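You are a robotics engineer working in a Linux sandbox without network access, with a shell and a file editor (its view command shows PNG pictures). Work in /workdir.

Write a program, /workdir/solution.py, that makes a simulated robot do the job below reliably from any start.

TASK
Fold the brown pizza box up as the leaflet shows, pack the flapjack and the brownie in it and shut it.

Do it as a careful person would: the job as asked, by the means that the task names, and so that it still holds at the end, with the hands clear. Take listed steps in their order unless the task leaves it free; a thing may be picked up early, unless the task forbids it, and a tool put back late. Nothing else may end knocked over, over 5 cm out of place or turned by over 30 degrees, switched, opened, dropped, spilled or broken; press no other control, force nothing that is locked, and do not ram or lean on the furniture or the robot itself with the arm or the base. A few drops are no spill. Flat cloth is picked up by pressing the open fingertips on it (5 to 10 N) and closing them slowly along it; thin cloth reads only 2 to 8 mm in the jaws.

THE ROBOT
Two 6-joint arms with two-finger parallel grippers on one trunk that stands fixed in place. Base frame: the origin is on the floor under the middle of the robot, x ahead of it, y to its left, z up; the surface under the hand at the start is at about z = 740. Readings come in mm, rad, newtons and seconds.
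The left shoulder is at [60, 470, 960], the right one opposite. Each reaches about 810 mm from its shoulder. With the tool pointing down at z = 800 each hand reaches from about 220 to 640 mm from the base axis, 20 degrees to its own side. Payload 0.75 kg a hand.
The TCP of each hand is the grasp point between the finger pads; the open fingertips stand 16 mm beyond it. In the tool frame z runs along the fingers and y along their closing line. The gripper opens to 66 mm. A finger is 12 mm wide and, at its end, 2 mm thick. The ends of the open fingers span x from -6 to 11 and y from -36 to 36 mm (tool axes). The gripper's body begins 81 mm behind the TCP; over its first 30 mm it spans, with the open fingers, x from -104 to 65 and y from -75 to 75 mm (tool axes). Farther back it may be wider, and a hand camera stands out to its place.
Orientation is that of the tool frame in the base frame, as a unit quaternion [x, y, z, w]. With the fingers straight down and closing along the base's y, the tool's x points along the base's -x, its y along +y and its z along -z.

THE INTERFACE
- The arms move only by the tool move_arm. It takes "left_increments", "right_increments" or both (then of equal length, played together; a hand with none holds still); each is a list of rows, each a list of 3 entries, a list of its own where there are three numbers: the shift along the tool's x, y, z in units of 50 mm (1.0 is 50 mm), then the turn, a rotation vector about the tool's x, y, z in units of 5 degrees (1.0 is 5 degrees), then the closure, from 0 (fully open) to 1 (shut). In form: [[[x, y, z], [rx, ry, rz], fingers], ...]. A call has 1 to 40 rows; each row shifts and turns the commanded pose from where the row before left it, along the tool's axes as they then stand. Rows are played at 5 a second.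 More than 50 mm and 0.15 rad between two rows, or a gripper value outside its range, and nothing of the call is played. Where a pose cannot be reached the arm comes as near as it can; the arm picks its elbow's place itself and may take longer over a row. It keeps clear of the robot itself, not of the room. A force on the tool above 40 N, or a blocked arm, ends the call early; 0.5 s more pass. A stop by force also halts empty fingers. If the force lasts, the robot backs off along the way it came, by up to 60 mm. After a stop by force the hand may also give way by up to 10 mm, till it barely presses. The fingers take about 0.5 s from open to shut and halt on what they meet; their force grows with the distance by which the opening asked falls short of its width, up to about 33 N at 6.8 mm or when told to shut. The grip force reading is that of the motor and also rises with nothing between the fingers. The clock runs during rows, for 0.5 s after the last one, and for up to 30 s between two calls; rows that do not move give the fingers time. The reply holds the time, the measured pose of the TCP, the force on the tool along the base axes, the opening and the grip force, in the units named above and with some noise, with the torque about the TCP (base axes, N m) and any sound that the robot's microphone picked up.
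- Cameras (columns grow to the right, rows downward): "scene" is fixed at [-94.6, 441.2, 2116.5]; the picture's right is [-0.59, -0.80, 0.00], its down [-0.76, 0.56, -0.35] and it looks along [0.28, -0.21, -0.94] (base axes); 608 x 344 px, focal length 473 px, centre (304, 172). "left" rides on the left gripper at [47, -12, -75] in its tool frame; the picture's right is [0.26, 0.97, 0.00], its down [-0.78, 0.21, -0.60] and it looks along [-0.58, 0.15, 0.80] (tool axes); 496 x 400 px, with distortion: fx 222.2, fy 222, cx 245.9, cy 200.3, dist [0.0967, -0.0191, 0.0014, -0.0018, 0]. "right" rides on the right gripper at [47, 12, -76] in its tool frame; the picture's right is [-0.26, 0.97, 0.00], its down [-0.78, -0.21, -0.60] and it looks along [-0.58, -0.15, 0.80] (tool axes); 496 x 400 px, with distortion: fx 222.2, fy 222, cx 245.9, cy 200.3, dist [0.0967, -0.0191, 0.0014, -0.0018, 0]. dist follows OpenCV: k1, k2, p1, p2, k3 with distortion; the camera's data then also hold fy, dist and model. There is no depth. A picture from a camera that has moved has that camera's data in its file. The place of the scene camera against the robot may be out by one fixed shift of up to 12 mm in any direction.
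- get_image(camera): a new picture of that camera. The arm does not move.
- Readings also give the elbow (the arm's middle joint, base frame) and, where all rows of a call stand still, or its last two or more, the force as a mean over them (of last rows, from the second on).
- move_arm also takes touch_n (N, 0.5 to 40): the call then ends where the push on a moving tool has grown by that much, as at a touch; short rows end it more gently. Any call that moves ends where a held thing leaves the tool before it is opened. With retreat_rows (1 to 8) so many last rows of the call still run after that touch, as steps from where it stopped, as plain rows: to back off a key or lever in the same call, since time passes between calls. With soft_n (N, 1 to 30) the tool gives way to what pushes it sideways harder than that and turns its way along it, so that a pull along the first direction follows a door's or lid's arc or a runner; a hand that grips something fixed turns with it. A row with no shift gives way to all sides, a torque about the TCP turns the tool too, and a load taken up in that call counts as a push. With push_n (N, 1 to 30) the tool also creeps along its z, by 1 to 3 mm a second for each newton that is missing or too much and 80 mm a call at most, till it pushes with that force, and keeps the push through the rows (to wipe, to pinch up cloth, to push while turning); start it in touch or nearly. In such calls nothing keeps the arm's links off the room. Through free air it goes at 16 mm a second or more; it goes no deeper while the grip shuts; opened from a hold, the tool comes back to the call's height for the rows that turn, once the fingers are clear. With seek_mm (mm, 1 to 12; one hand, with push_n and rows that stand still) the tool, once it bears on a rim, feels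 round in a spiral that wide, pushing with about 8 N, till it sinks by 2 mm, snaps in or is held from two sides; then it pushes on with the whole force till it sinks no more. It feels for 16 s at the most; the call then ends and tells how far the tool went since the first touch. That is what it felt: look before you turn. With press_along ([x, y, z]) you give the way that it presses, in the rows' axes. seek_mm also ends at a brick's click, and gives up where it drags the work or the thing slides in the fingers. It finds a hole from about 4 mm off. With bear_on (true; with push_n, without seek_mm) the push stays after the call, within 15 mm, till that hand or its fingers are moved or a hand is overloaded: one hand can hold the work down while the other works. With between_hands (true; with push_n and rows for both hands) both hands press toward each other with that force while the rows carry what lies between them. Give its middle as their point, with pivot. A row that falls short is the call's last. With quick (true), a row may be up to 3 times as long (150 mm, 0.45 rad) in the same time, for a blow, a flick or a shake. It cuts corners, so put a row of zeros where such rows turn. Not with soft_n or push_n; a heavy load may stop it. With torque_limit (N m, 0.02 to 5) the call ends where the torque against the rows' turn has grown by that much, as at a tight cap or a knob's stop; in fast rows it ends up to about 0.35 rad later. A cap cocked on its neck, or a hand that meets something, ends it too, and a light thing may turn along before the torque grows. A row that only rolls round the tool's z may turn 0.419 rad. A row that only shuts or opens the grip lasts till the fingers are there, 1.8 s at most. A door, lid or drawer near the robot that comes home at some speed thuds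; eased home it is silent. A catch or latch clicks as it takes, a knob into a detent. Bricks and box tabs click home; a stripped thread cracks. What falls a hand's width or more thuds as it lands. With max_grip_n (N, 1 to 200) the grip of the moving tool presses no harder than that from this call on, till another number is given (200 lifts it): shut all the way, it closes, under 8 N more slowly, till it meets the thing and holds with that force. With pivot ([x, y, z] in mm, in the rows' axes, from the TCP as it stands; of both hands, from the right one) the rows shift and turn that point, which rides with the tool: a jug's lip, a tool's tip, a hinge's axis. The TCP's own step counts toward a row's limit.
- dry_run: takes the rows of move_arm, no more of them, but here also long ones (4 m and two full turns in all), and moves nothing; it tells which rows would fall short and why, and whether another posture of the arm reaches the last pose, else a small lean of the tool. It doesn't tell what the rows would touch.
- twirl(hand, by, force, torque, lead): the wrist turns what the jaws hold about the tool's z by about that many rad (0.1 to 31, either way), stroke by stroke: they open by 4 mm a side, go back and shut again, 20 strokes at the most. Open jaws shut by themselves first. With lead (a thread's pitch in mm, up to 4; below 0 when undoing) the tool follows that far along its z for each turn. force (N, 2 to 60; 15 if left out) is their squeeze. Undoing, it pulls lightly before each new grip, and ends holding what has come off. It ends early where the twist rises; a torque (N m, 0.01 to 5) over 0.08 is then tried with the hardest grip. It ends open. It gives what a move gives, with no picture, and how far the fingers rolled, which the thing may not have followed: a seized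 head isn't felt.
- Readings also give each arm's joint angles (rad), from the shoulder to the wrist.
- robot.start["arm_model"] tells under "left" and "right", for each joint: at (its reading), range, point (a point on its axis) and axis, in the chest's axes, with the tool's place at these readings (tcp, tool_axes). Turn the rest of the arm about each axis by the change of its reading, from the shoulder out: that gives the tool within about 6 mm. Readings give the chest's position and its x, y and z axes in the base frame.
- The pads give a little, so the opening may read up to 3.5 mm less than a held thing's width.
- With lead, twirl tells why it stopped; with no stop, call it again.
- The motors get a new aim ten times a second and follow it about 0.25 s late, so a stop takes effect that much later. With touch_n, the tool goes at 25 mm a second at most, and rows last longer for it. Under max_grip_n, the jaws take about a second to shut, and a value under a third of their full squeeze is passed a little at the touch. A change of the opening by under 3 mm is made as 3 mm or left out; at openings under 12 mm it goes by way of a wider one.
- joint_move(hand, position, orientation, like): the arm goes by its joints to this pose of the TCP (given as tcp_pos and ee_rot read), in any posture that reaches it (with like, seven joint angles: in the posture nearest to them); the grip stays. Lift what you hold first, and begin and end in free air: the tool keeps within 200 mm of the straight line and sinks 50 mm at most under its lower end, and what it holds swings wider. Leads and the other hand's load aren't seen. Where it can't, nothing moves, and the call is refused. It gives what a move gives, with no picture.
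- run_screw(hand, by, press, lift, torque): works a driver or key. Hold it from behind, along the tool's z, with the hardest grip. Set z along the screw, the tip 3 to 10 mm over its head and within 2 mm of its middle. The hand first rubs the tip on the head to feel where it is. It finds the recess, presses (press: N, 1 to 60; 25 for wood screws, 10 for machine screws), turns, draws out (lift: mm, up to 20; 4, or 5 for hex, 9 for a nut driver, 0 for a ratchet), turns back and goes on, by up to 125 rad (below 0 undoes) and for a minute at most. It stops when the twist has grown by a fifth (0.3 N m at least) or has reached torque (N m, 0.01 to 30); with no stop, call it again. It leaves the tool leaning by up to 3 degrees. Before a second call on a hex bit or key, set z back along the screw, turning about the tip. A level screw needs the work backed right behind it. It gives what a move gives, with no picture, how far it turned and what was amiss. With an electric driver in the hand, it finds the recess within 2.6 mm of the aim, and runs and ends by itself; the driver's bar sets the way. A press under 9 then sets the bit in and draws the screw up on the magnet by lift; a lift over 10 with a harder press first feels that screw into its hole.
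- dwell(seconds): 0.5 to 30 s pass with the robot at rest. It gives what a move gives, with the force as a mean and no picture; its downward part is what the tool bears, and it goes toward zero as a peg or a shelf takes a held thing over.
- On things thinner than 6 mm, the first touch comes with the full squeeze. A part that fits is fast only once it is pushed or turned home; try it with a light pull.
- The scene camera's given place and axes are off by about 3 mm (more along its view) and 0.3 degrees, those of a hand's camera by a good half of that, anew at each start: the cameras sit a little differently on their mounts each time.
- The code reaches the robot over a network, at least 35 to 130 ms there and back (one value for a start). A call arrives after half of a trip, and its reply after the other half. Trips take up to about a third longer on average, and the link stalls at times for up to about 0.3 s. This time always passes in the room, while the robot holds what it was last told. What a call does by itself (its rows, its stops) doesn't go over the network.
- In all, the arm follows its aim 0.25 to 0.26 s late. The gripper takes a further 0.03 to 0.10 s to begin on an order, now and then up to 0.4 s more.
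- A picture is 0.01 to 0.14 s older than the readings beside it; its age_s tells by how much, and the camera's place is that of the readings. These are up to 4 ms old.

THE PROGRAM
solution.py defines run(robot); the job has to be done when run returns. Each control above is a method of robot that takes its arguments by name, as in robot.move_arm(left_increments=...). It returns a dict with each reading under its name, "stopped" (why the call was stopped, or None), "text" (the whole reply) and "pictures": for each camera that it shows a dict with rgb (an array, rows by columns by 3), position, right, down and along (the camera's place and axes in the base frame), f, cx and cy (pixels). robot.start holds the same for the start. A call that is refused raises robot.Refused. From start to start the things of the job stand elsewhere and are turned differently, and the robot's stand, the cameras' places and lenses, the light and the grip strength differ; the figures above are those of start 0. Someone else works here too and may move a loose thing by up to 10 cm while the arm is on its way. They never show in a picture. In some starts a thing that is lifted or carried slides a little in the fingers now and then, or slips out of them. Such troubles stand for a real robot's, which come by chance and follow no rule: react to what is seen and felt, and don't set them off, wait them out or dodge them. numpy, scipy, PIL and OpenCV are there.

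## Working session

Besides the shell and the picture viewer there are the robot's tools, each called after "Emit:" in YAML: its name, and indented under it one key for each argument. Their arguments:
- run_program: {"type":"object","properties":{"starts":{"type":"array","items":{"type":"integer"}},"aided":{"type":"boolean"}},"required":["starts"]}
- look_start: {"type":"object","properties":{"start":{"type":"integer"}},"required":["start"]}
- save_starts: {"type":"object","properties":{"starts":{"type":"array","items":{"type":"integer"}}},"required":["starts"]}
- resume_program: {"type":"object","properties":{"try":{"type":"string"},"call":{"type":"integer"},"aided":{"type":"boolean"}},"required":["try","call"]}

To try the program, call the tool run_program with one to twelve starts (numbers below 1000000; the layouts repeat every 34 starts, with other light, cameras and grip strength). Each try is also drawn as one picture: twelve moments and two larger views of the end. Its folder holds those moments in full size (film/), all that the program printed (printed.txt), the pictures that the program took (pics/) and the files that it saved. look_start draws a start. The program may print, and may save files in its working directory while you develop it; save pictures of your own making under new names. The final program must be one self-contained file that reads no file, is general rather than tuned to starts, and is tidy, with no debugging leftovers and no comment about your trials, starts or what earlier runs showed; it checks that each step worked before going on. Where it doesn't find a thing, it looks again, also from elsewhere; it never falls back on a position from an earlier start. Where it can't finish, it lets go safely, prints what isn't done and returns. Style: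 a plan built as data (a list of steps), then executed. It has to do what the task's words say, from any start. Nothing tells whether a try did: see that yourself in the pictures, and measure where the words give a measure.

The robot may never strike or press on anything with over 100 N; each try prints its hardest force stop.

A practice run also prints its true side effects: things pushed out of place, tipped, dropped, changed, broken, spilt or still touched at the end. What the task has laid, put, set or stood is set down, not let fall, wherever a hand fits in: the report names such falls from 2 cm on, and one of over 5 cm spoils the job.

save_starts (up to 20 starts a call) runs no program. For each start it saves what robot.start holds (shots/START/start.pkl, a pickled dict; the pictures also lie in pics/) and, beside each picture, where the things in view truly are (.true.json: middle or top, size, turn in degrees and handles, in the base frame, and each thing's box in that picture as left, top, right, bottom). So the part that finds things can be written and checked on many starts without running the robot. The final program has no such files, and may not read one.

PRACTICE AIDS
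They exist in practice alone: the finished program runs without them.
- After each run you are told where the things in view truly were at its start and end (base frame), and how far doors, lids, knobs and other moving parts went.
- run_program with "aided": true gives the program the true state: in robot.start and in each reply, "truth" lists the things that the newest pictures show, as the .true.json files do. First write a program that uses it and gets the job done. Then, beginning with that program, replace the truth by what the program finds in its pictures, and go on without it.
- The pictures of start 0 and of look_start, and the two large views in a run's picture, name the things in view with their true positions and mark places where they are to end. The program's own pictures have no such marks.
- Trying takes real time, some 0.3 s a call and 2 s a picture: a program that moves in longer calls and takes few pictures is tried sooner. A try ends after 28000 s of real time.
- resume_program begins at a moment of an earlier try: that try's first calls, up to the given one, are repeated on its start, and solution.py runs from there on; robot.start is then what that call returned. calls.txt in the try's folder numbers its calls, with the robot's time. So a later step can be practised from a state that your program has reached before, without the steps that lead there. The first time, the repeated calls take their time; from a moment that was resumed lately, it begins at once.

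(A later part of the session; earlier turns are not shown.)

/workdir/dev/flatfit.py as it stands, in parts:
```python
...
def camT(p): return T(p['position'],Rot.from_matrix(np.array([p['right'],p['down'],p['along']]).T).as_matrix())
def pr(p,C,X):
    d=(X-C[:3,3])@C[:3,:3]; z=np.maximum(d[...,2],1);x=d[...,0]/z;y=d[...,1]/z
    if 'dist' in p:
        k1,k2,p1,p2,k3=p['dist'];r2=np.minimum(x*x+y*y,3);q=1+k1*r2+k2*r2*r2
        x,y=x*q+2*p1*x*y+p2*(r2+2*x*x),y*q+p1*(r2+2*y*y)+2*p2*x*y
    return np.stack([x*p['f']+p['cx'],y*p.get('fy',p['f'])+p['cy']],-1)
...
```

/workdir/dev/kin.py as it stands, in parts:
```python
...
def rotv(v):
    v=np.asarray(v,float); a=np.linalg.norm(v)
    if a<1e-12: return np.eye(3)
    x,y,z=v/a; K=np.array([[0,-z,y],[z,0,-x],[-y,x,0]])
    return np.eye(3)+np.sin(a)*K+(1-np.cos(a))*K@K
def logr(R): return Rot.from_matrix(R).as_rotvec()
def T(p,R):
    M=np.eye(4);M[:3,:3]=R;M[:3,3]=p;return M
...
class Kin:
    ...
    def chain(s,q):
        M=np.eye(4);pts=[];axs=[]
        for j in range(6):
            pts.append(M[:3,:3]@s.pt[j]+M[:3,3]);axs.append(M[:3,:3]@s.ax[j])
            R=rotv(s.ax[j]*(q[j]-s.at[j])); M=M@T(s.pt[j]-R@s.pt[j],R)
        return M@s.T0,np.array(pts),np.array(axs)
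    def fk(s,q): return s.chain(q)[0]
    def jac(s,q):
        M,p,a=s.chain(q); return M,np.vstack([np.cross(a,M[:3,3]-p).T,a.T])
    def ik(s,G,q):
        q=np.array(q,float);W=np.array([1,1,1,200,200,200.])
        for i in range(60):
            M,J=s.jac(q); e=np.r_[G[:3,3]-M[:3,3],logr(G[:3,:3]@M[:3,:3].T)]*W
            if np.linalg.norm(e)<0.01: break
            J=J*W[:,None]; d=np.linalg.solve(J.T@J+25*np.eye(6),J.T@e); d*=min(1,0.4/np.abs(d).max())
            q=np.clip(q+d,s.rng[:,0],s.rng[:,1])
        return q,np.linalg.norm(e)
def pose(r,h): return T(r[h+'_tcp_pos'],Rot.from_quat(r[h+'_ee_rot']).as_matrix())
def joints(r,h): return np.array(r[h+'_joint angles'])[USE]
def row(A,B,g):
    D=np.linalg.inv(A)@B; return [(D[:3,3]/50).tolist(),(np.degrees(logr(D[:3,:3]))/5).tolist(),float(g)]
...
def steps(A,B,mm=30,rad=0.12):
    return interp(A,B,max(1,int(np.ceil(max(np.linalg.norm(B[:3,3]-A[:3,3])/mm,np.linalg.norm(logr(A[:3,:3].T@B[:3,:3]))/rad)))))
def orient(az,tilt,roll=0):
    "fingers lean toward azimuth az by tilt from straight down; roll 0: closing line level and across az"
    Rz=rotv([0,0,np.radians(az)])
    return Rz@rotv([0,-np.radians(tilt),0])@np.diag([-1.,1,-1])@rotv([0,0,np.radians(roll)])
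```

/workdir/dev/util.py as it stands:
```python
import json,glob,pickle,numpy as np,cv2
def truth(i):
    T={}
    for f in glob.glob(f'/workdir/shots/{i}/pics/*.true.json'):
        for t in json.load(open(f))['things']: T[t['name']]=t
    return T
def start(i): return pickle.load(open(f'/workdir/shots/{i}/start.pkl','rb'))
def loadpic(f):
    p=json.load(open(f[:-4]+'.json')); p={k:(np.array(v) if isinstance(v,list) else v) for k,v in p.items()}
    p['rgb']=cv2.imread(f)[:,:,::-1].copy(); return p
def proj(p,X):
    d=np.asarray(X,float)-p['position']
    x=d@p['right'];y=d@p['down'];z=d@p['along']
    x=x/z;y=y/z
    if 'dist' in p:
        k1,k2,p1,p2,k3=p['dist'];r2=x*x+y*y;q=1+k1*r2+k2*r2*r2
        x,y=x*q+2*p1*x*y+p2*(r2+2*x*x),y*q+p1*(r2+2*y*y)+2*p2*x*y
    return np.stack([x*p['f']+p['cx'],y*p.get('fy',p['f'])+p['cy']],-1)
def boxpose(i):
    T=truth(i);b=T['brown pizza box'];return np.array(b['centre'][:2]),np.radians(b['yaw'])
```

View /tmp/a.png

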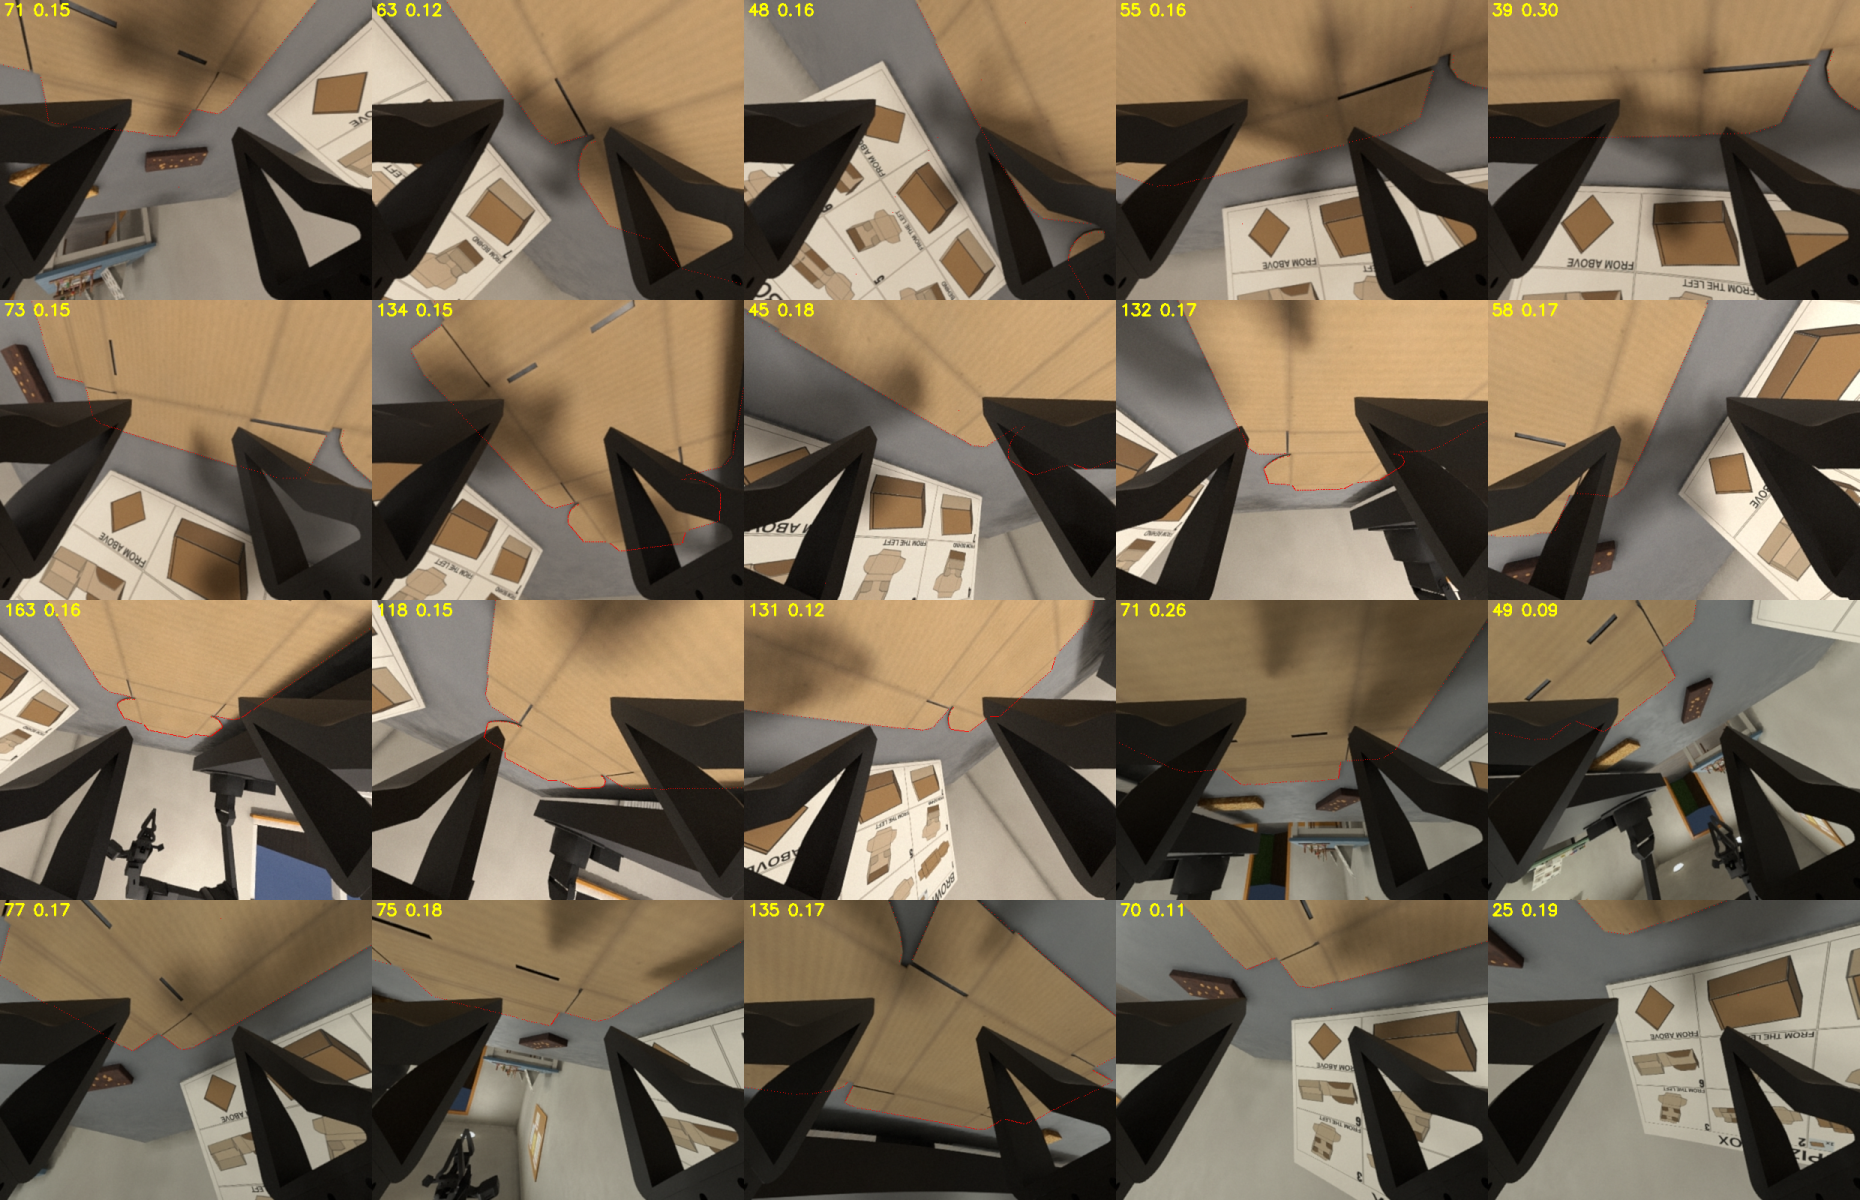

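View /tmp/b.png

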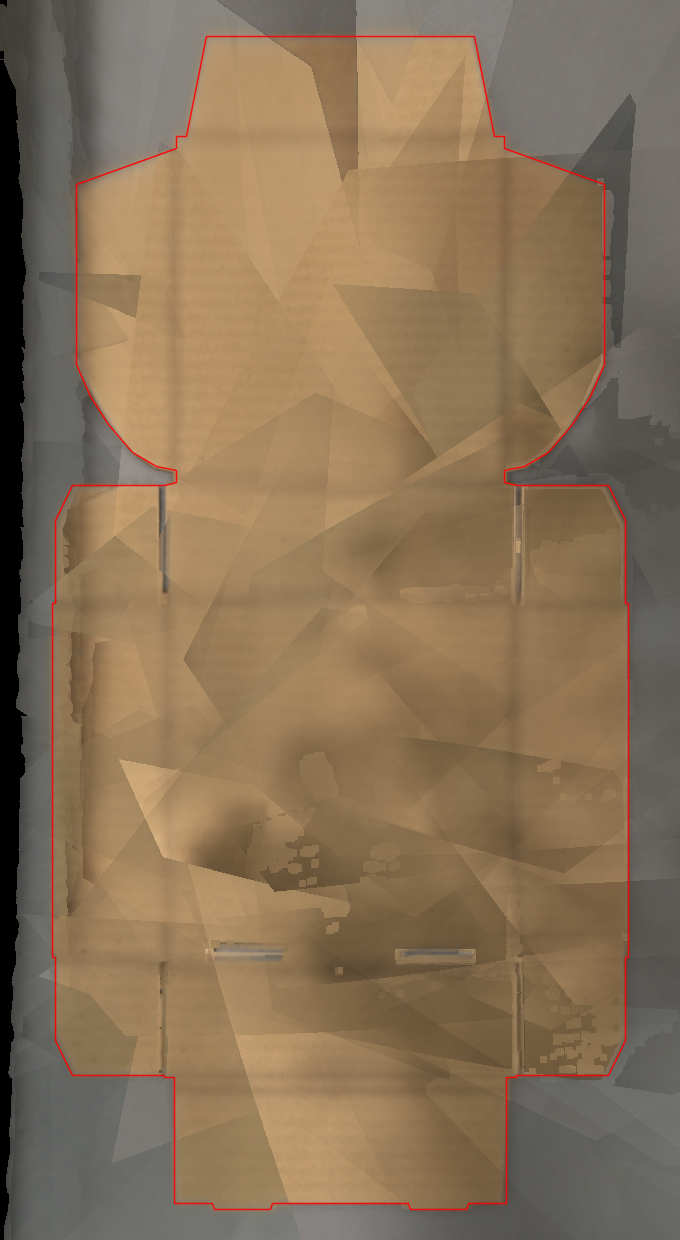

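```bash
cd /workdir; cat > /tmp/t2.py <<'E'
import sys;sys.path.insert(0,'dev')
from flatfit import *
from scipy.optimize import least_squares
out=pickle.load(open('/tmp/fits.pkl','rb'))
for run in('005_start12','005_start20'):
  st,log=pickle.load(open(f'runs/{run}/log.pkl','rb'))
  for h in('left','right'):
    K=Kin(st['arm_model'][h],np.array([0,0,960.]));D=[]
    for o in out:
        if o[0]!=run or o[1]!=h or o[3]<45: continue
        _,_,C,n,e,info,B,l=o
        cov=np.linalg.inv(info+1e-6*np.eye(6));sd=np.sqrt(np.diag(cov))
        M=pose(l['r'],h);mount=np.linalg.inv(M)@camT(l['pic']);Mt=B@C@np.linalg.inv(mount)
        q,_=K.ik(M,joints(l['r'],h));qt,_=K.ik(Mt,q)
        if sd[:3].max()<2.5:
            if run=='005_start12': print(h,n,'sd',round(sd[:3].max(),1),'dp',Mt[:3,3]-M[:3,3],'drot tool',np.degrees(logr(M[:3,:3].T@Mt[:3,:3])),'dq',np.round((qt-q)*1e3),'q',q)
        D.append((q,M,mount,B@C,np.linalg.cholesky(np.linalg.inv(cov+np.diag([.7**2]*3+[.002**2]*3))).T,sd[:3].max()))
    def grav(q):
        M,p,a=K.chain(q);ms=[(p[1]+p[2])/2,(p[2]+p[4])/2,M[:3,3]-M[:3,2]*120];w=[.8,.8,.9];first=[1,2,4]
        return np.array([sum(np.cross(c-p[j],[0,0,-9.8*m])@a[j] for c,m,f in zip(ms,w,first) if f>=j or (j==3 and f==2) or(j==5 and f==4))/1e3 for j in range(6)])
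    for mode in range(4):
        def errs(x):
            E=[]
            for q,M,mount,C,W,sd in D:
                g=grav(q)
                dq=x[:6]+(g*x[12:18] if mode>=1 else 0)+(np.tanh(g/0.05)*x[18:24] if mode>=2 else 0)+(np.sin(q)*x[24:30]+np.cos(q)*x[30:36] if mode>=3 else 0)
                P=K.fk(q+dq)@np.linalg.inv(K.fk(q))@M@T(x[6:9]*100,rotv(x[9:12]))@mount;d=np.linalg.inv(C)@P
                E.append(np.r_[d[:3,3],logr(d[:3,:3])])
            return np.array(E)
        f=lambda x:np.r_[np.concatenate([d[4]@e for d,e in zip(D,errs(x))]),x/0.05]
        s=least_squares(f,np.zeros(36),loss='soft_l1',max_nfev=15);E=errs(s.x);good=np.array([d[5]<2.5 for d in D])
        print(run,h,mode,len(D),good.sum(),'cost',round(s.cost),'rms',np.sqrt((E[good]**2).mean(0))*np.r_[1,1,1,57,57,57],np.round(s.x[:[12,18,24,24][mode]]*1e3))
E
python3 /tmp/t2.py
```

```text
left 91 sd 0.9 dp [ 2.53 10.55  3.75] drot tool [ 3.44  2.08 -2.76] dq [-36.  12. -36.  30.  96.  -1.] q [ 0.76  0.64  1.59  0.26  0.82 -0.66]
left 75 sd 1.8 dp [ 3.99 11.41  5.79] drot tool [ 1.69  4.15 -2.76] dq [-30.  18. -56.  31. 110.   6.] q [ 0.96  0.75  1.24 -0.03  1.13 -0.01]
left 104 sd 1.5 dp [ 4.18 13.57  1.68] drot tool [ 3.04  2.47 -2.3 ] dq [-39.  13. -30.  37.  78. -13.] q [ 0.84  0.57  1.39  0.02  1.11 -0.38]
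left 73 sd 2.0 dp [1.53 8.35 3.22] drot tool [ 1.24  3.71 -2.62] dq [-35.  15. -32.  30.  94.   3.] q [0.71 0.6  1.53 0.57 0.82 0.09]
left 105 sd 1.8 dp [ 2.33 14.62  1.54] drot tool [ 3.78  0.63 -2.3 ] dq [-42.   7.  -8.  45.  81. -18.] q [ 0.73  0.73  1.23  0.61  0.97 -0.84]
left 110 sd 1.2 dp [ 4.45 12.19  0.91] drot tool [-3.4  -0.32 -2.95] dq [-27.  -0. -19.  42.  71. -11.] q [ 1.03  0.22  1.96 -0.3   0.61  1.89]
left 134 sd 0.8 dp [ 6.82 11.16  2.6 ] drot tool [-3.79 -0.1  -2.42] dq [ -26.   54. -116.   23.  124.   12.] q [ 1.11  1.01  0.6  -0.06  1.45  1.92]
left 91 sd 2.3 dp [10.23 17.67  0.64] drot tool [ 3.95  0.33 -1.23] dq [-52.   4.  -8.  47.  57. -43.] q [ 1.    0.73  1.13  0.01  1.28 -0.72]
005_start12 left 0 23 8 cost 220 rms [3.74 3.26 1.43 0.62 0.5  0.27] [-27.  21. -30.  24.  72.   5.  15.   1. -71.   7.   1.  -5.]
005_start12 left 1 23 8 cost 209 rms [3.52 3.44 1.14 0.66 0.48 0.26] [-27.  48. -53.  23.  73.   5.  17.   1. -84.   7.  -1.  -5.  -0.  -3.   5. -14. -11.  -0.]
005_start12 left 2 23 8 cost 335 rms [6.22 4.16 1.74 0.87 1.13 0.43] [-22.  -3.  -1.  15.  33.   7.   2.   3.  -5.   8.   5.  -7.   0.  -1.   4.  -1.   1.  -0.   0.  -3.  -1.  -5.  12.  -0.]
005_start12 left 3 23 8 cost 217 rms [3.91 3.6  1.26 0.66 0.58 0.29] [-13.  13.  -5.  34.  43.   7.  28.  14. -51.   8.  -2.  -7.   0.  -2.  -0.   9.   8.  -0.   0.  13.  -5.   0.  -3.  -0.]
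right 115 sd 2.4 dp [ 2.5  -5.24 -5.42] drot tool [-0.74  1.08  2.55] dq [-17.   9.   0.  27.  16.   8.] q [ 0.9   0.56  1.42  0.31  0.76 -0.13]
right 107 sd 1.3 dp [-0.09 -7.26 -2.57] drot tool [-0.95 -0.84  2.74] dq [-15.  -2.  13.  18.  17.  18.] q [ 0.88  0.59  1.49  0.5   0.82 -1.96]
right 154 sd 0.8 dp [-0.21 -7.53 -2.2 ] drot tool [-1.47  0.28  2.3 ] dq [-12.  -5.  18.  11.  11.  26.] q [ 0.93  0.87  0.86  0.02  1.41 -0.96]
right 132 sd 2.2 dp [-0.29 -6.04 -2.54] drot tool [-1.23 -0.14  2.83] dq [-12.   0.   8.  15.  17.  26.] q [ 0.82  0.83  1.18  0.45  0.89 -1.35]
right 102 sd 1.3 dp [-0.06 -7.43 -2.56] drot tool [-1.36  0.04  2.25] dq [-10. -17.  41.   9.  -2.  28.] q [ 1.02  1.05  0.54  0.04  1.52 -1.17]
right 140 sd 1.3 dp [-0.07 -5.96 -2.92] drot tool [-0.67 -0.63  2.9 ] dq [-15.  -1.  13.  36.  20.   2.] q [ 0.83  0.56  1.74  1.04  0.33 -2.33]
right 114 sd 1.1 dp [ 2.06 -6.38 -2.06] drot tool [-1.41 -0.6   2.65] dq [-17.   3.   1.  18.  32.  19.] q [ 0.96  0.71  1.27  0.64  0.8  -1.69]
right 163 sd 1.4 dp [-1.54 -5.72  0.56] drot tool [-0.53 -0.71  3.1 ] dq [-16.  -8.  14.  10.  24.  31.] q [ 0.74  0.31  2.03  1.18  0.57 -2.34]
right 118 sd 0.9 dp [-0.04 -6.21 -3.16] drot tool [-0.89 -0.71  2.97] dq [-14.   0.   9.  21.  19.  20.] q [ 0.84  0.69  1.47  0.64  0.55 -2.11]
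right 90 sd 1.8 dp [ 3.39 -8.03 -5.28] drot tool [0.82 0.77 2.04] dq [-14. -12.  36.  14.  -6.  16.] q [ 1.15  0.94  0.75 -0.01  1.09  1.19]
right 131 sd 1.4 dp [ 2.05 -3.66 -2.28] drot tool [-1.07  0.55  2.84] dq [-16.   9.  -5.  17.  28.  22.] q [ 0.8   0.58  1.62  0.91  0.57 -0.83]
right 125 sd 2.3 dp [ 4.67 -9.19 -5.28] drot tool [-0.65  1.3   2.63] dq [-18.   3.   8.  22.  11.  11.] q [ 1.13  0.61  1.68 -0.27  0.42 -0.28]
005_start12 right 0 24 12 cost 44 rms [1.72 0.75 1.12 0.1  0.3  0.14] [-14.   5.   1.  13.  21.  13.  -5.  15.  -9.  -1.  -1.  13.]
005_start12 right 1 24 12 cost 43 rms [1.73 0.77 1.1  0.1  0.29 0.12] [-14.   6.   4.  13.  21.  13.  -4.  14. -12.  -1.  -1.  13.  -0.  -0.  -1.  -6.  -3.   0.]
005_start12 right 2 24 12 cost 43 rms [1.73 0.78 1.1  0.09 0.29 0.12] [-14.   3.   2.  13.  21.  13.  -4.  13. -12.  -0.  -1.  13.   0.  -0.  -1.  -5.  -7.   0.   0.   3.   2.  -0.   1.   1.]
005_start12 right 3 24 12 cost 40 rms [1.69 0.78 1.07 0.09 0.26 0.1 ] [-9. -2.  0. 12. 12. 12. -3. 14. -7. -1. -1. 12. -0.  1.  2.  0. -8.  0.  0. -2.  0.  0.  1.  0.]
005_start20 left 0 23 11 cost 134 rms [3.97 3.1  4.43 2.18 0.65 1.84] [-37.  -1.  -3.  95.  19.  15.  18.  -4. -32.  -1.  -7. -15.]
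005_start20 left 1 23 11 cost 134 rms [3.86 3.04 3.8  2.3  0.64 1.88] [-38.  -8.  13.  97.  19.  13.  19.  -6. -29.  -2.  -5. -13.   0.   1.  -5.  -9.   5.   0.]
005_start20 left 2 23 11 cost 308 rms [4.43 5.43 6.66 1.87 0.64 1.98] [-24.  -4.  -1.  61.   8.  33.   4.  -0.  -2.   8. -12. -33.  -0.  -1.   4.  -1.  -1.  -0.  -0.  -4.  -1.  -1.   1.  -0.]
005_start20 left 3 23 11 cost 137 rms [3.42 2.98 3.64 2.4  0.6  2.  ] [-19.   8.  15.  99.  20.  12.  19.  -6. -48.  -2.  -4. -12.   0.  -4.  -8.   7.   1.   0.   0.   8.  15.  -1.   1.   0.]
005_start20 right 0 24 14 cost 73 rms [2.06 2.59 1.88 0.53 0.24 0.25] [-24.  -3.  -4.  50.  27.  -4.  24.  37.   6.  -3.  -6.  -4.]
005_start20 right 1 24 14 cost 72 rms [2.02 2.54 1.93 0.51 0.24 0.25] [-24. -10.   9.  50.  28.  -4.  23.  36.   3.  -2.  -6.  -4.  -0.   1.  -4.   4.  -2.   2.]
005_start20 right 2 24 14 cost 87 rms [1.94 2.72 1.91 0.51 0.24 0.22] [-23.  -1.  -1.  49.  26.  -3.  14.  21.   1.  -3.  -7.  -3.   0.  -0.   0.  -1.   1.   0.  -0.  -1.  -1.   2.  -2.   0.]
005_start20 right 3 24 14 cost 66 rms [2.07 2.58 1.93 0.53 0.21 0.22] [-36.  -2.   8.  54. -10.  -4.  23.  36.  -4.  -3.  -6.  -4.   0.  -0.  -9.  -6.   6.   1.   0.  -2.   8.   1.  -3.  18.]
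```

```bash
cd /workdir; cat > /tmp/t2.py <<'E'
import sys;sys.path.insert(0,'dev')
from flatfit import *
from scipy.optimize import least_squares
for run in('005_start12','005_start20'):
  st,log=pickle.load(open(f'runs/{run}/log.pkl','rb'))
  for h in('left','right'):
    K=Kin(st['arm_model'][h],np.array([0,0,960.]))
    def grav(q):
        M,p,a=K.chain(q);ms=[(p[1]+p[2])/2,(p[2]+p[4])/2,M[:3,3]-M[:3,2]*120];w=[.8,.8,.9];last=[1,3,5]
        return np.array([sum(np.cross(c-p[j],[0,0,-9.8*m])@a[j] for c,m,f in zip(ms,w,last) if f>=j)/1e3 for j in range(6)])
    L=[l for l in log if l['h']==h];D=[];pq=None
    for l in L:
        q0=joints(l['r'],h);M=pose(l['r'],h)
        q,_=K.ik(M,q0);qc,e=K.ik(l['cmd'],q0)
        if pq is not None and qc[2]>0.7 and e<.1 and l['kind']!='jm' and abs(qc[4])>0.4: D.append(np.r_[(qc-q)*1e3,(q-pq)*1e3,grav(q),q])
        pq=q
    D=np.array(D);print(run,h,len(D))
    for j in range(6):
        m=np.abs(D[:,6+j])>3;sg=np.sign(D[m,6+j]);g=D[m,12+j]
        A=np.c_[g,sg,sg*np.abs(g)];s=least_squares(lambda x:np.r_[A@x-D[m,j],x*0.2],np.zeros(3),loss='soft_l1',f_scale=3)
        print('  ',j,s.x,'g',g.mean().round(2),g.std().round(2),'res',np.round(np.median(np.abs(s.fun))*1.48,1))
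# finger geometry
p=log[0]['pic'];M=pose(log[0]['r'],'left');mount=np.linalg.inv(M)@camT(p);print(mount)
ims=[]
for h in ('left','right'):
    A=np.median([l['pic']['rgb'] for l in log if 'pic' in l and l['h']==h],0).astype(np.uint8)
    l=[l for l in log if 'pic' in l and l['h']==h][0];mount=np.linalg.inv(pose(l['r'],h))@camT(l['pic'])
    A=cv2.resize((255*(A/255.)**.6).astype(np.uint8),None,fx=2,fy=2,interpolation=cv2.INTER_CUBIC)
    for y in(-33,33):
        for z in(16,6,-4,-24,-44):
            for x in(-6,0,6):
                u=pr(l['pic'],mount,np.array([x,y,z]))*2+.5;cv2.circle(A,tuple(u.round().astype(int)),2,(255,0,0) if x else (0,255,0),-1)
    ims.append(A[150:650])
cv2.imwrite('/tmp/a.png',np.vstack(ims)[:,:,::-1])
E
python3 /tmp/t2.py
```

```text
005_start12 left 82
   0 [0.   4.74 0.  ] g 0.0 0.0 res 1.9
   1 [-2.72 -2.86  2.05] g 8.02 0.92 res 2.9
   2 [-2.81  1.72  2.31] g 3.47 0.34 res 5.6
   3 [-9.75  3.91  0.1 ] g 0.0 0.14 res 3.5
   4 [-5.41  2.05  7.87] g 0.11 0.15 res 5.2
   5 [ 0.01  6.07 -0.04] g -0.0 0.0 res 5.6
005_start12 right 85
   0 [0.   2.98 0.  ] g 0.0 0.0 res 2.0
   1 [-2.34  5.82  0.94] g 8.66 0.84 res 6.0
   2 [-3.61 -5.22  3.34] g 3.64 0.23 res 9.6
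   3 [-5.86  2.51 -1.29] g -0.07 0.15 res 4.5
   4 [-2.7   4.   -7.88] g 0.15 0.12 res 5.7
   5 [ 0.01  5.39 -0.01] g 0.0 0.0 res 7.0
005_start20 left 85
   0 [0.   3.67 0.  ] g 0.0 0.0 res 1.2
   1 [-2.62  0.71  1.64] g 7.92 1.02 res 2.9
   2 [-2.81  2.96  2.21] g 3.42 0.36 res 4.4
   3 [-14.49   3.37   3.3 ] g -0.02 0.11 res 4.9
   4 [ -1.8    4.58 -11.97] g 0.09 0.15 res 3.7
   5 [0.01 7.61 0.02] g -0.0 0.0 res 4.7
005_start20 right 69
   0 [0.   4.84 0.  ] g 0.0 0.0 res 1.7
   1 [-2.48  6.13  0.98] g 9.23 0.67 res 2.7
   2 [-3.21  2.6   1.84] g 3.74 0.25 res 4.8
   3 [-0.8   2.83 10.1 ] g 0.05 0.19 res 4.7
   4 [-3.6   1.15  8.53] g 0.16 0.13 res 5.3
   5 [-0.05  5.45 -0.03] g 0.0 0.0 res 6.5
[[  0.25  -0.78  -0.58  48.5 ]
 [  0.97   0.2    0.15 -12.31]
 [ -0.    -0.6    0.8  -75.84]
 [  0.     0.     0.     1.  ]]
```

View /tmp/a.png

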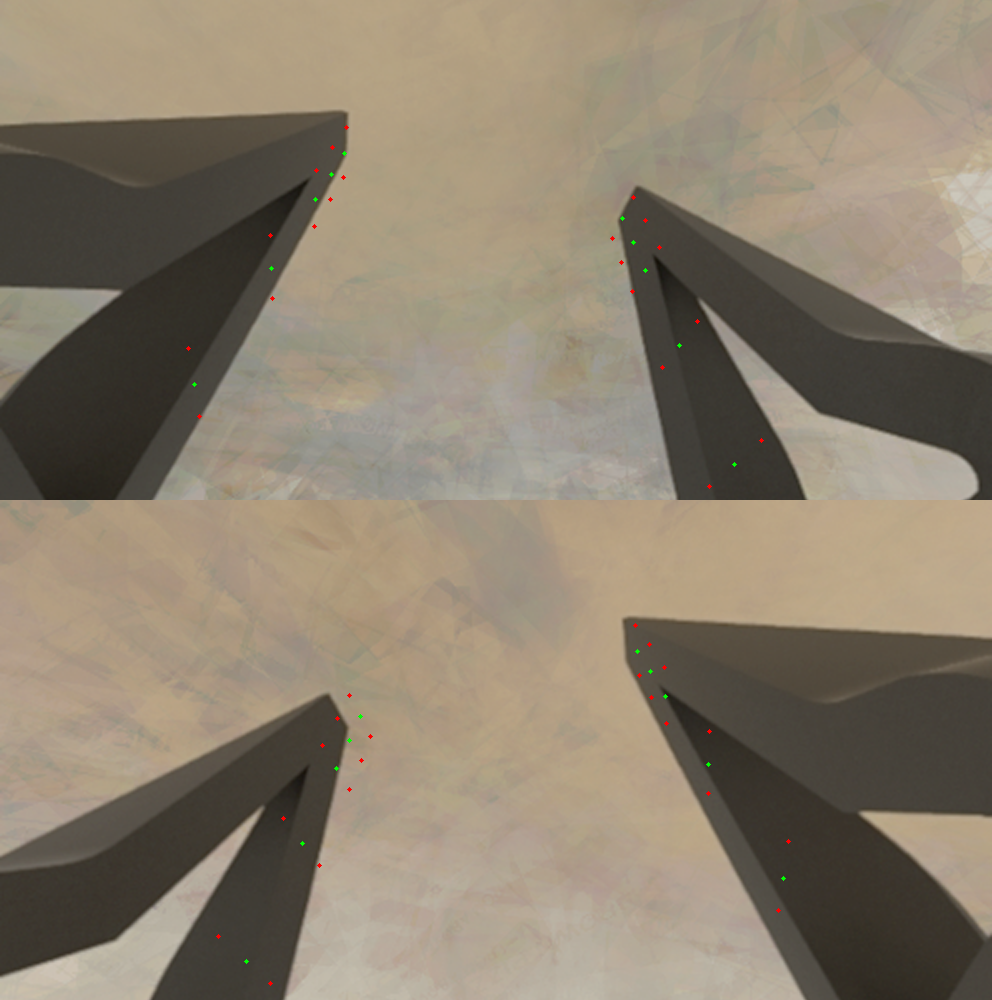

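```bash
cd /workdir
cat > dev/arm.py <<'E'
SAG=np.array([0,-2.6,-3.0,-6,-3,0])*1e-3
PLAY=np.array([4.2,0.7,2.5,3.4,3.0,6.0])*1e-3
PLAY_LOAD=np.array([0,1.6,2.2,0,0,0])*1e-3
TIP=T([5,0,16],np.eye(3))
inv=np.linalg.inv
class Arm:
    def __init__(s,robot,name):
        s.robot=robot;s.name=name;s.kin=Kin(robot.start['arm_model'][name],np.array([0,0,960.]))
        s.off=np.zeros(6);s.fix=np.eye(4);s.grip=0.;s.cmd=None;s.way=np.zeros(6);s.read(robot.start);s.goal=s.tip();s.qgoal=s.q;s.trim=np.zeros(6)
    def read(s,r):
        s.M=pose(r,s.name);s.q,_=s.kin.ik(s.M,joints(r,s.name));s.force=np.array(r[s.name+'_wrist_force']);s.width=r[s.name+'_grip_width']
    def tip(s): return s.kin.fk(s.q+s.off)@s.fix@TIP
    def weight(s,q):
        M,p,a=s.kin.chain(q);ms=[(p[1]+p[2])/2,(p[2]+p[4])/2,M[:3,3]-M[:3,2]*120]
        return np.array([sum(np.cross(c-p[j],[0,0,-9.8*m])@a[j] for c,m,f in zip(ms,(.8,.8,.9),(1,3,5)) if f>=j)/1e3 for j in range(6)])
    def solve(s,G,q):
        q,e=s.kin.ik(G@inv(TIP)@inv(s.fix),q+s.off); return q-s.off,e
    def command(s,q):
        g=s.weight(q); return s.kin.fk(q+SAG*g+s.way*(PLAY+PLAY_LOAD*np.abs(g))+s.trim)
    def rows(s,poses,grip=None):
        out=[]
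        if grip is not None: s.grip=grip
        for G in poses:
            q,e=s.solve(G,s.qgoal)
            if e>1: print('UNREACHABLE',s.name,G[:3,3],round(e,1))
            s.way=np.clip(s.way+(q-s.qgoal)/0.002,-1,1);s.qgoal=q;s.goal=G
            C=s.command(q)
            for P in steps(s.cmd,C,48,0.145): out.append(row(s.cmd,P,s.grip));s.cmd=P
        return out
    def path(s,goals,mm=20,rad=0.1):
        P=[];A=s.goal
        for G in goals: P+=steps(A,G,mm,rad);A=G
        return P
class Rig:
    def __init__(s,robot):
        s.robot=robot;s.L=Arm(robot,'left');s.R=Arm(robot,'right');s.r=robot.start
    def take(s,r):
        s.r=r;s.L.read(r);s.R.read(r)
        if r['stopped']: print('STOPPED',r['stopped'])
    def play(s,rows,**kw):
        n=max(len(v) for v in rows.values())
        for a,v in rows.items(): v+=[[[0,0,0],[0,0,0],a.grip]]*(n-len(v))
        for i in range(0,n,40): s.take(s.robot.move_arm(**{a.name+'_increments':v[i:i+40] for a,v in rows.items()},**kw))
    def go(s,a,*goals,mm=20,grip=None,**kw): s.play({a:a.rows(a.path(goals,mm),grip)},**kw)
    def jump(s,a,G,seed=None):
        best=None
        for q0 in ([a.q] if seed is None else [seed])+[np.array([.9,.6,1.2,0,1.2,r]) for r in(0,2,-2)]:
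            q,e=a.solve(G,q0)
            if e<0.5: best=q;break
        if best is None: print('NO IK',a.name,G[:3,3],e);raise RuntimeError
        a.way=np.sign(q-a.q);C=a.command(q)
        s.take(s.robot.joint_move(hand=a.name,position=C[:3,3].tolist(),orientation=Rot.from_matrix(C[:3,:3]).as_quat().tolist(),like=np.insert(q,2,0).tolist()))
        a.cmd=C;a.goal=G;a.qgoal=q
E
cat > dev/exp.py <<'E'
REF={'':(0,0),'right side':(86.5,0),'left side':(-86.5,0),'back wall':(0,91.5),'front wall':(0,-91.5)}
SHORT={'right side':'RS','left side':'LS','back wall':'BW','front wall':'FW','inner wall':'IW','wall top':'WT','lid':'LID','right back ear':'rbe','left back ear':'lbe','right front ear':'rfe','left front ear':'lfe','lid flap':'FL','right lid wing':'rw','left lid wing':'lw'}
def true_frame(truth):
    t={x['name'][16:]:x for x in truth if x['name'].startswith('brown pizza box')}
    A=np.array([REF[k] for k in REF if k in t]);B=np.array([t[k].get('pivot',t[k]['centre'])[:2] for k in REF if k in t])
    if len(A)<2: return T(np.r_[t['']['centre'][:2],740],rotv([0,0,np.radians(t['']['yaw'])]))
    a=A-A.mean(0);b=B-B.mean(0);ang=np.arctan2((a[:,0]*b[:,1]-a[:,1]*b[:,0]).sum(),(a*b).sum());R=rotv([0,0,ang])
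    return T(np.r_[B.mean(0)-R[:2,:2]@A.mean(0),740],R)
def state(truth):
    t={x['name'][16:]:x for x in truth if x['name'].startswith('brown pizza box')}
    b=t.get('');return (f"box{b['centre']} yaw{b['yaw']} tilt{b['tilt']} " if b else '')+' '.join(f"{SHORT[k]}={t[k]['now']:.0f}" for k in SHORT if k in t and abs(t[k]['now'])>.5)
CAL12={'left':[-27,21,-30,24,72,5,15,1,-71,7,1,-5],'right':[-14,5,1,13,21,13,-5,15,-9,-1,-1,13]}
def cal12(rig):
    for a in(rig.L,rig.R):
        x=np.array(CAL12[a.name])/1e3;a.off=x[:6];a.fix=T(x[6:9]*100,rotv(x[9:12]));a.goal=a.tip()
E
cat > /tmp/e.py <<'E'
def run(robot):
    g=Rig(robot);L,R=g.L,g.R;cal12(g)
    B=true_frame(robot.start['truth'])
    def P(u,v,z,az,tilt,roll=0,y=0): return B@T([u,v,z],orient(az,tilt,roll))@T([0,-y,0],np.eye(3))
    def show(tag,a,y=0): print(tag,(inv(B)@a.tip()@T([0,y,0],np.eye(3)))[:3,3].round(1),'goal',(inv(B)@a.goal@T([0,y,0],np.eye(3)))[:3,3].round(1),'F',a.force,state(g.r['truth']))
    g.jump(R,P(30,-260,200,60,20))
    g.jump(L,P(0,20,60,-70,30));g.go(L,P(0,20,20,-70,30),grip=1);show('L',L)
    g.go(L,P(0,20,-8,-70,30),mm=8);show('L',L)
    g.go(L,P(55,20,-8,-70,30),mm=8);show('L',L)
    g.take(robot.get_image(camera='scene')|{k:v for k,v in g.r.items() if k[:4] in('left','righ')});B=true_frame(g.r['truth'])
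    # finger y=+33 is the lower one?
    for roll in(90,-90):
        print(roll,orient(90,25,roll))
    roll=-90;y=34*np.sign(-orient(90,25,roll)[2,1])
    g.jump(R,P(0,-230,60,90,25,roll,y));show('R',R,y)
    for z in(20,10,5,0,-3): g.go(R,P(0,-225,z,90,25,roll,y),mm=8);show('R',R,y)
    robot.get_image(camera='right')
    for v in(-218,-214,-210,-206): g.go(R,P(0,v,-3,90,25,roll,y),mm=4);show('R',R,y)
    robot.get_image(camera='right');robot.get_image(camera='scene')
    for th in range(3,50,5):
        t=np.radians(th);g.go(R,P(0,-91.5-114*np.cos(t),114*np.sin(t)-3,90,25,roll,y),mm=4);show(f'R{th}',R,y)
        if th in(13,28): robot.get_image(camera='right');robot.get_image(camera='scene')
    robot.get_image(camera='right');robot.get_image(camera='scene')
    g.go(R,P(0,-250,90,90,25,roll,y));show('R',R,y)
    for i in range(3): g.take(robot.dwell(seconds=5));show('R',R,y)
    robot.get_image(camera='right');robot.get_image(camera='scene')
E
cat dev/kin.py dev/arm.py dev/exp.py /tmp/e.py > solution.py
```

```text
(no output)
```

Emit:
run_program:
  starts: [12]
  aided: true

```text
start 12: the program crashed; ended at 8 s after 6 calls; force stops 0; side effects: bake box is still touched; picture: runs/006_start12/film.png
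truly, at the start (base frame, mm): brown pizza box middle [330.0, 9.0, 741.0], turned 0.0 degrees; flapjack middle [257.0, -355.0, 748.0], turned -143.0 degrees; brown pizza box inside top [330.0, 11.0, 743.0], turned 0.0 degrees; brownie middle [443.0, -264.0, 748.0], turned -76.0 degrees; brown pizza box back wall middle [329.0, 129.0, 741.0], turned to -0.0 degrees (shut 90.0, open 0.0); brown pizza box right side middle [445.0, 10.0, 741.0], turned to -0.0 degrees (shut 90.0, open 0.0); brown pizza box right back ear middle [444.0, 127.0, 741.0], turned to 0.0 degrees (shut 90.0, open 0.0); brown pizza box left side middle [214.0, 9.0, 741.0], turned to 0.0 degrees (shut 90.0, open 0.0); brown pizza box left back ear middle [214.0, 126.0, 741.0], turned to 0.0 degrees (shut 90.0, open 0.0); brown pizza box front wall middle [330.0, -111.0, 741.0], turned to -0.0 degrees (shut 90.0, open 0.0); brown pizza box lid middle [329.0, 244.0, 741.0], turned to 0.0 degrees (shut 90.0, open 0.0); brown pizza box right front ear middle [445.0, -108.0, 741.0], turned to -0.0 degrees (shut 90.0, open 0.0); brown pizza box wall top middle [330.0, -143.0, 741.0], turned to -0.0 degrees (shut 90.0, open 0.0); brown pizza box right lid wing middle [433.0, 248.0, 741.0], turned to 0.0 degrees (shut 90.0, open 0.0); brown pizza box left front ear middle [215.0, -109.0, 741.0], turned to -0.0 degrees (shut 90.0, open 0.0); brown pizza box left lid wing middle [224.0, 248.0, 741.0], turned to 0.0 degrees (shut 90.0, open 0.0)
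truly, at the end (base frame, mm): brown pizza box middle [372.0, -9.0, 741.0], turned 2.0 degrees; flapjack middle [257.0, -355.0, 748.0], turned -143.0 degrees; brown pizza box inside top [372.0, -8.0, 743.0], turned 2.0 degrees; brownie middle [443.0, -264.0, 748.0], turned -76.0 degrees; brown pizza box back wall middle [368.0, 111.0, 742.0], turned to 0.0 degrees (shut 90.0, open 0.0); brown pizza box right side middle [487.0, -5.0, 742.0], turned to 0.0 degrees (shut 90.0, open 0.0); brown pizza box left side middle [257.0, -13.0, 742.0], turned to 0.0 degrees (shut 90.0, open 0.0); brown pizza box front wall middle [376.0, -130.0, 742.0], turned to 0.0 degrees (shut 90.0, open 0.0); brown pizza box right back ear middle [483.0, 112.0, 742.0], turned to 0.0 degrees (shut 90.0, open 0.0); brown pizza box left back ear middle [253.0, 104.0, 742.0], turned to 0.0 degrees (shut 90.0, open 0.0); brown pizza box wall top middle [377.0, -162.0, 742.0], turned to 0.0 degrees (shut 90.0, open 0.0); brown pizza box right front ear middle [491.0, -123.0, 742.0], turned to 0.0 degrees (shut 90.0, open 0.0); brown pizza box left front ear middle [261.0, -131.0, 742.0], turned to 0.0 degrees (shut 90.0, open 0.0); brown pizza box inner wall middle [378.0, -193.0, 742.0], turned to 0.0 degrees (shut 90.0, open 0.0); brown pizza box lid middle [364.0, 226.0, 742.0], turned to -0.0 degrees (shut 90.0, open 0.0); brown pizza box right lid wing middle [468.0, 233.0, 742.0], turned to 0.0 degrees (shut 90.0, open 0.0)
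truly, parts that move: brown pizza box back wall turns from 90 (shut) to 0 (open) degrees: -0 at the start, -0 to -0 on the way, 0 at the end; brown pizza box right side turns from 90 (shut) to 0 (open) degrees: -0 at the start, -0 to -0 on the way, 0 at the end; brown pizza box right back ear turns from 90 (shut) to 0 (open) degrees: 0 at the start, 0 to 0 on the way, 0 at the end; brown pizza box left side turns from 90 (shut) to 0 (open) degrees: 0 at the start, 0 to 0 on the way, 0 at the end; brown pizza box left back ear turns from 90 (shut) to 0 (open) degrees: 0 at the start, 0 to 0 on the way, 0 at the end; brown pizza box front wall turns from 90 (shut) to 0 (open) degrees: -0 at the start, -0 to -0 on the way, 0 at the end; brown pizza box lid turns from 90 (shut) to 0 (open) degrees: 0 at the start, 0 to 0 on the way, -0 at the end; brown pizza box right front ear turns from 90 (shut) to 0 (open) degrees: -0 at the start, -0 to -0 on the way, 0 at the end
L [ 0.7 21.5 17.6] goal [ 0. 20. 20.] F [-1.3  1.   0.4] box[330.0, 9.0, 741.0] yaw0.0 tilt0 
L [ 3.8 13.3  4.9] goal [ 0. 20. -8.] F [-5.6  7.1 16.5] box[333.0, 2.0, 741.0] yaw0.0 tilt0 
L [44.6  3.1  5.3] goal [55. 20. -8.] F [-5.9  0.4 11. ] box[372.0, -10.0, 741.0] yaw2.0 tilt0 
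90 [[-1.   -0.    0.  ]
 [ 0.    0.91  0.42]
 [-0.    0.42 -0.91]]
-90 [[ 1.   -0.    0.  ]
 [-0.   -0.91  0.42]
 [-0.   -0.42 -0.91]]
NO IK right [ 379.05 -208.45  814.37] 28.147811063220917
Traceback (most recent call last):
  File "solution.py", line 130, in run
    g.jump(R,P(0,-230,60,90,25,roll,y));show('R',R,y)
    ~~~~~~^^^^^^^^^^^^^^^^^^^^^^^^^^^^^
  File "solution.py", line 97, in jump
    if best is None: print('NO IK',a.name,G[:3,3],e);raise RuntimeError
                                                     ^^^^^^^^^^^^^^^^^^
RuntimeError
```

```bash
cd /workdir; cat > /tmp/t2.py <<'E'
import sys;sys.path.insert(0,'dev')
from flatfit import *
from scipy.optimize import least_squares
for run in('005_start12','005_start20'):
  st,log=pickle.load(open(f'runs/{run}/log.pkl','rb'))
  for h in('left','right'):
    K=Kin(st['arm_model'][h],np.array([0,0,960.]))
    def grav(q):
        M,p,a=K.chain(q);ms=[(p[1]+p[2])/2,(p[2]+p[4])/2,M[:3,3]-M[:3,2]*120];w=[.8,.8,.9];last=[1,3,5]
        return np.array([sum(np.cross(c-p[j],[0,0,-9.8*m])@a[j] for c,m,f in zip(ms,w,last) if f>=j)/1e3 for j in range(6)])
    L=[l for l in log if l['h']==h];D=[]
    for l in L:
        q0=joints(l['r'],h);M=pose(l['r'],h)
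        q,_=K.ik(M,q0);qc,e=K.ik(l['cmd'],q0)
        _,J=K.jac(q);tau=J[:3].T@l['r'][h+'_wrist_force']/1e3+J[3:].T@l['r'][h+'_wrist_torque']
        if qc[2]>0.7 and e<.1 and abs(qc[4])>0.4: D.append(np.r_[(qc-q),tau,grav(q)])
    D=np.array(D);print(run,h,len(D))
    for j in range(6):
        A=np.c_[D[:,j],D[:,12+j]];x=np.linalg.lstsq(A,D[:,6+j],rcond=1e-4)[0];print('  ',j,x,'tau sd',D[:,6+j].std().round(3),'res',(A@x-D[:,6+j]).std().round(3))
E
python3 /tmp/t2.py
```

```text
005_start12 left 91
   0 [-12.59   0.  ] tau sd 0.311 res 0.304
   1 [-6.26  0.  ] tau sd 0.32 res 0.308
   2 [-53.1   -0.13] tau sd 0.741 res 0.461
   3 [3.78 0.04] tau sd 0.085 res 0.082
   4 [24.12  0.42] tau sd 0.511 res 0.491
   5 [-1.55  0.54] tau sd 0.028 res 0.025
005_start12 right 96
   0 [-9.05  0.  ] tau sd 0.342 res 0.339
   1 [-4.69  0.02] tau sd 0.43 res 0.423
   2 [-11.71  -0.  ] tau sd 0.777 res 0.741
   3 [1.   0.05] tau sd 0.087 res 0.086
   4 [13.48  0.29] tau sd 0.565 res 0.558
   5 [ -0.38 -52.42] tau sd 0.03 res 0.029
005_start20 left 98
   0 [-29.24   0.  ] tau sd 0.304 res 0.28
   1 [-5.68  0.01] tau sd 0.407 res 0.402
   2 [-61.37  -0.16] tau sd 0.799 res 0.415
   3 [-2.47  0.  ] tau sd 0.108 res 0.106
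   4 [41.8   0.29] tau sd 0.52 res 0.479
   5 [ -1.2  -36.92] tau sd 0.051 res 0.05
005_start20 right 78
   0 [-0.95  0.  ] tau sd 0.414 res 0.414
   1 [1.02 0.01] tau sd 0.627 res 0.627
   2 [-52.96  -0.19] tau sd 0.926 res 0.668
   3 [0.86 0.  ] tau sd 0.084 res 0.084
   4 [11.31  0.33] tau sd 0.658 res 0.647
   5 [-1.15 17.53] tau sd 0.027 res 0.025
```

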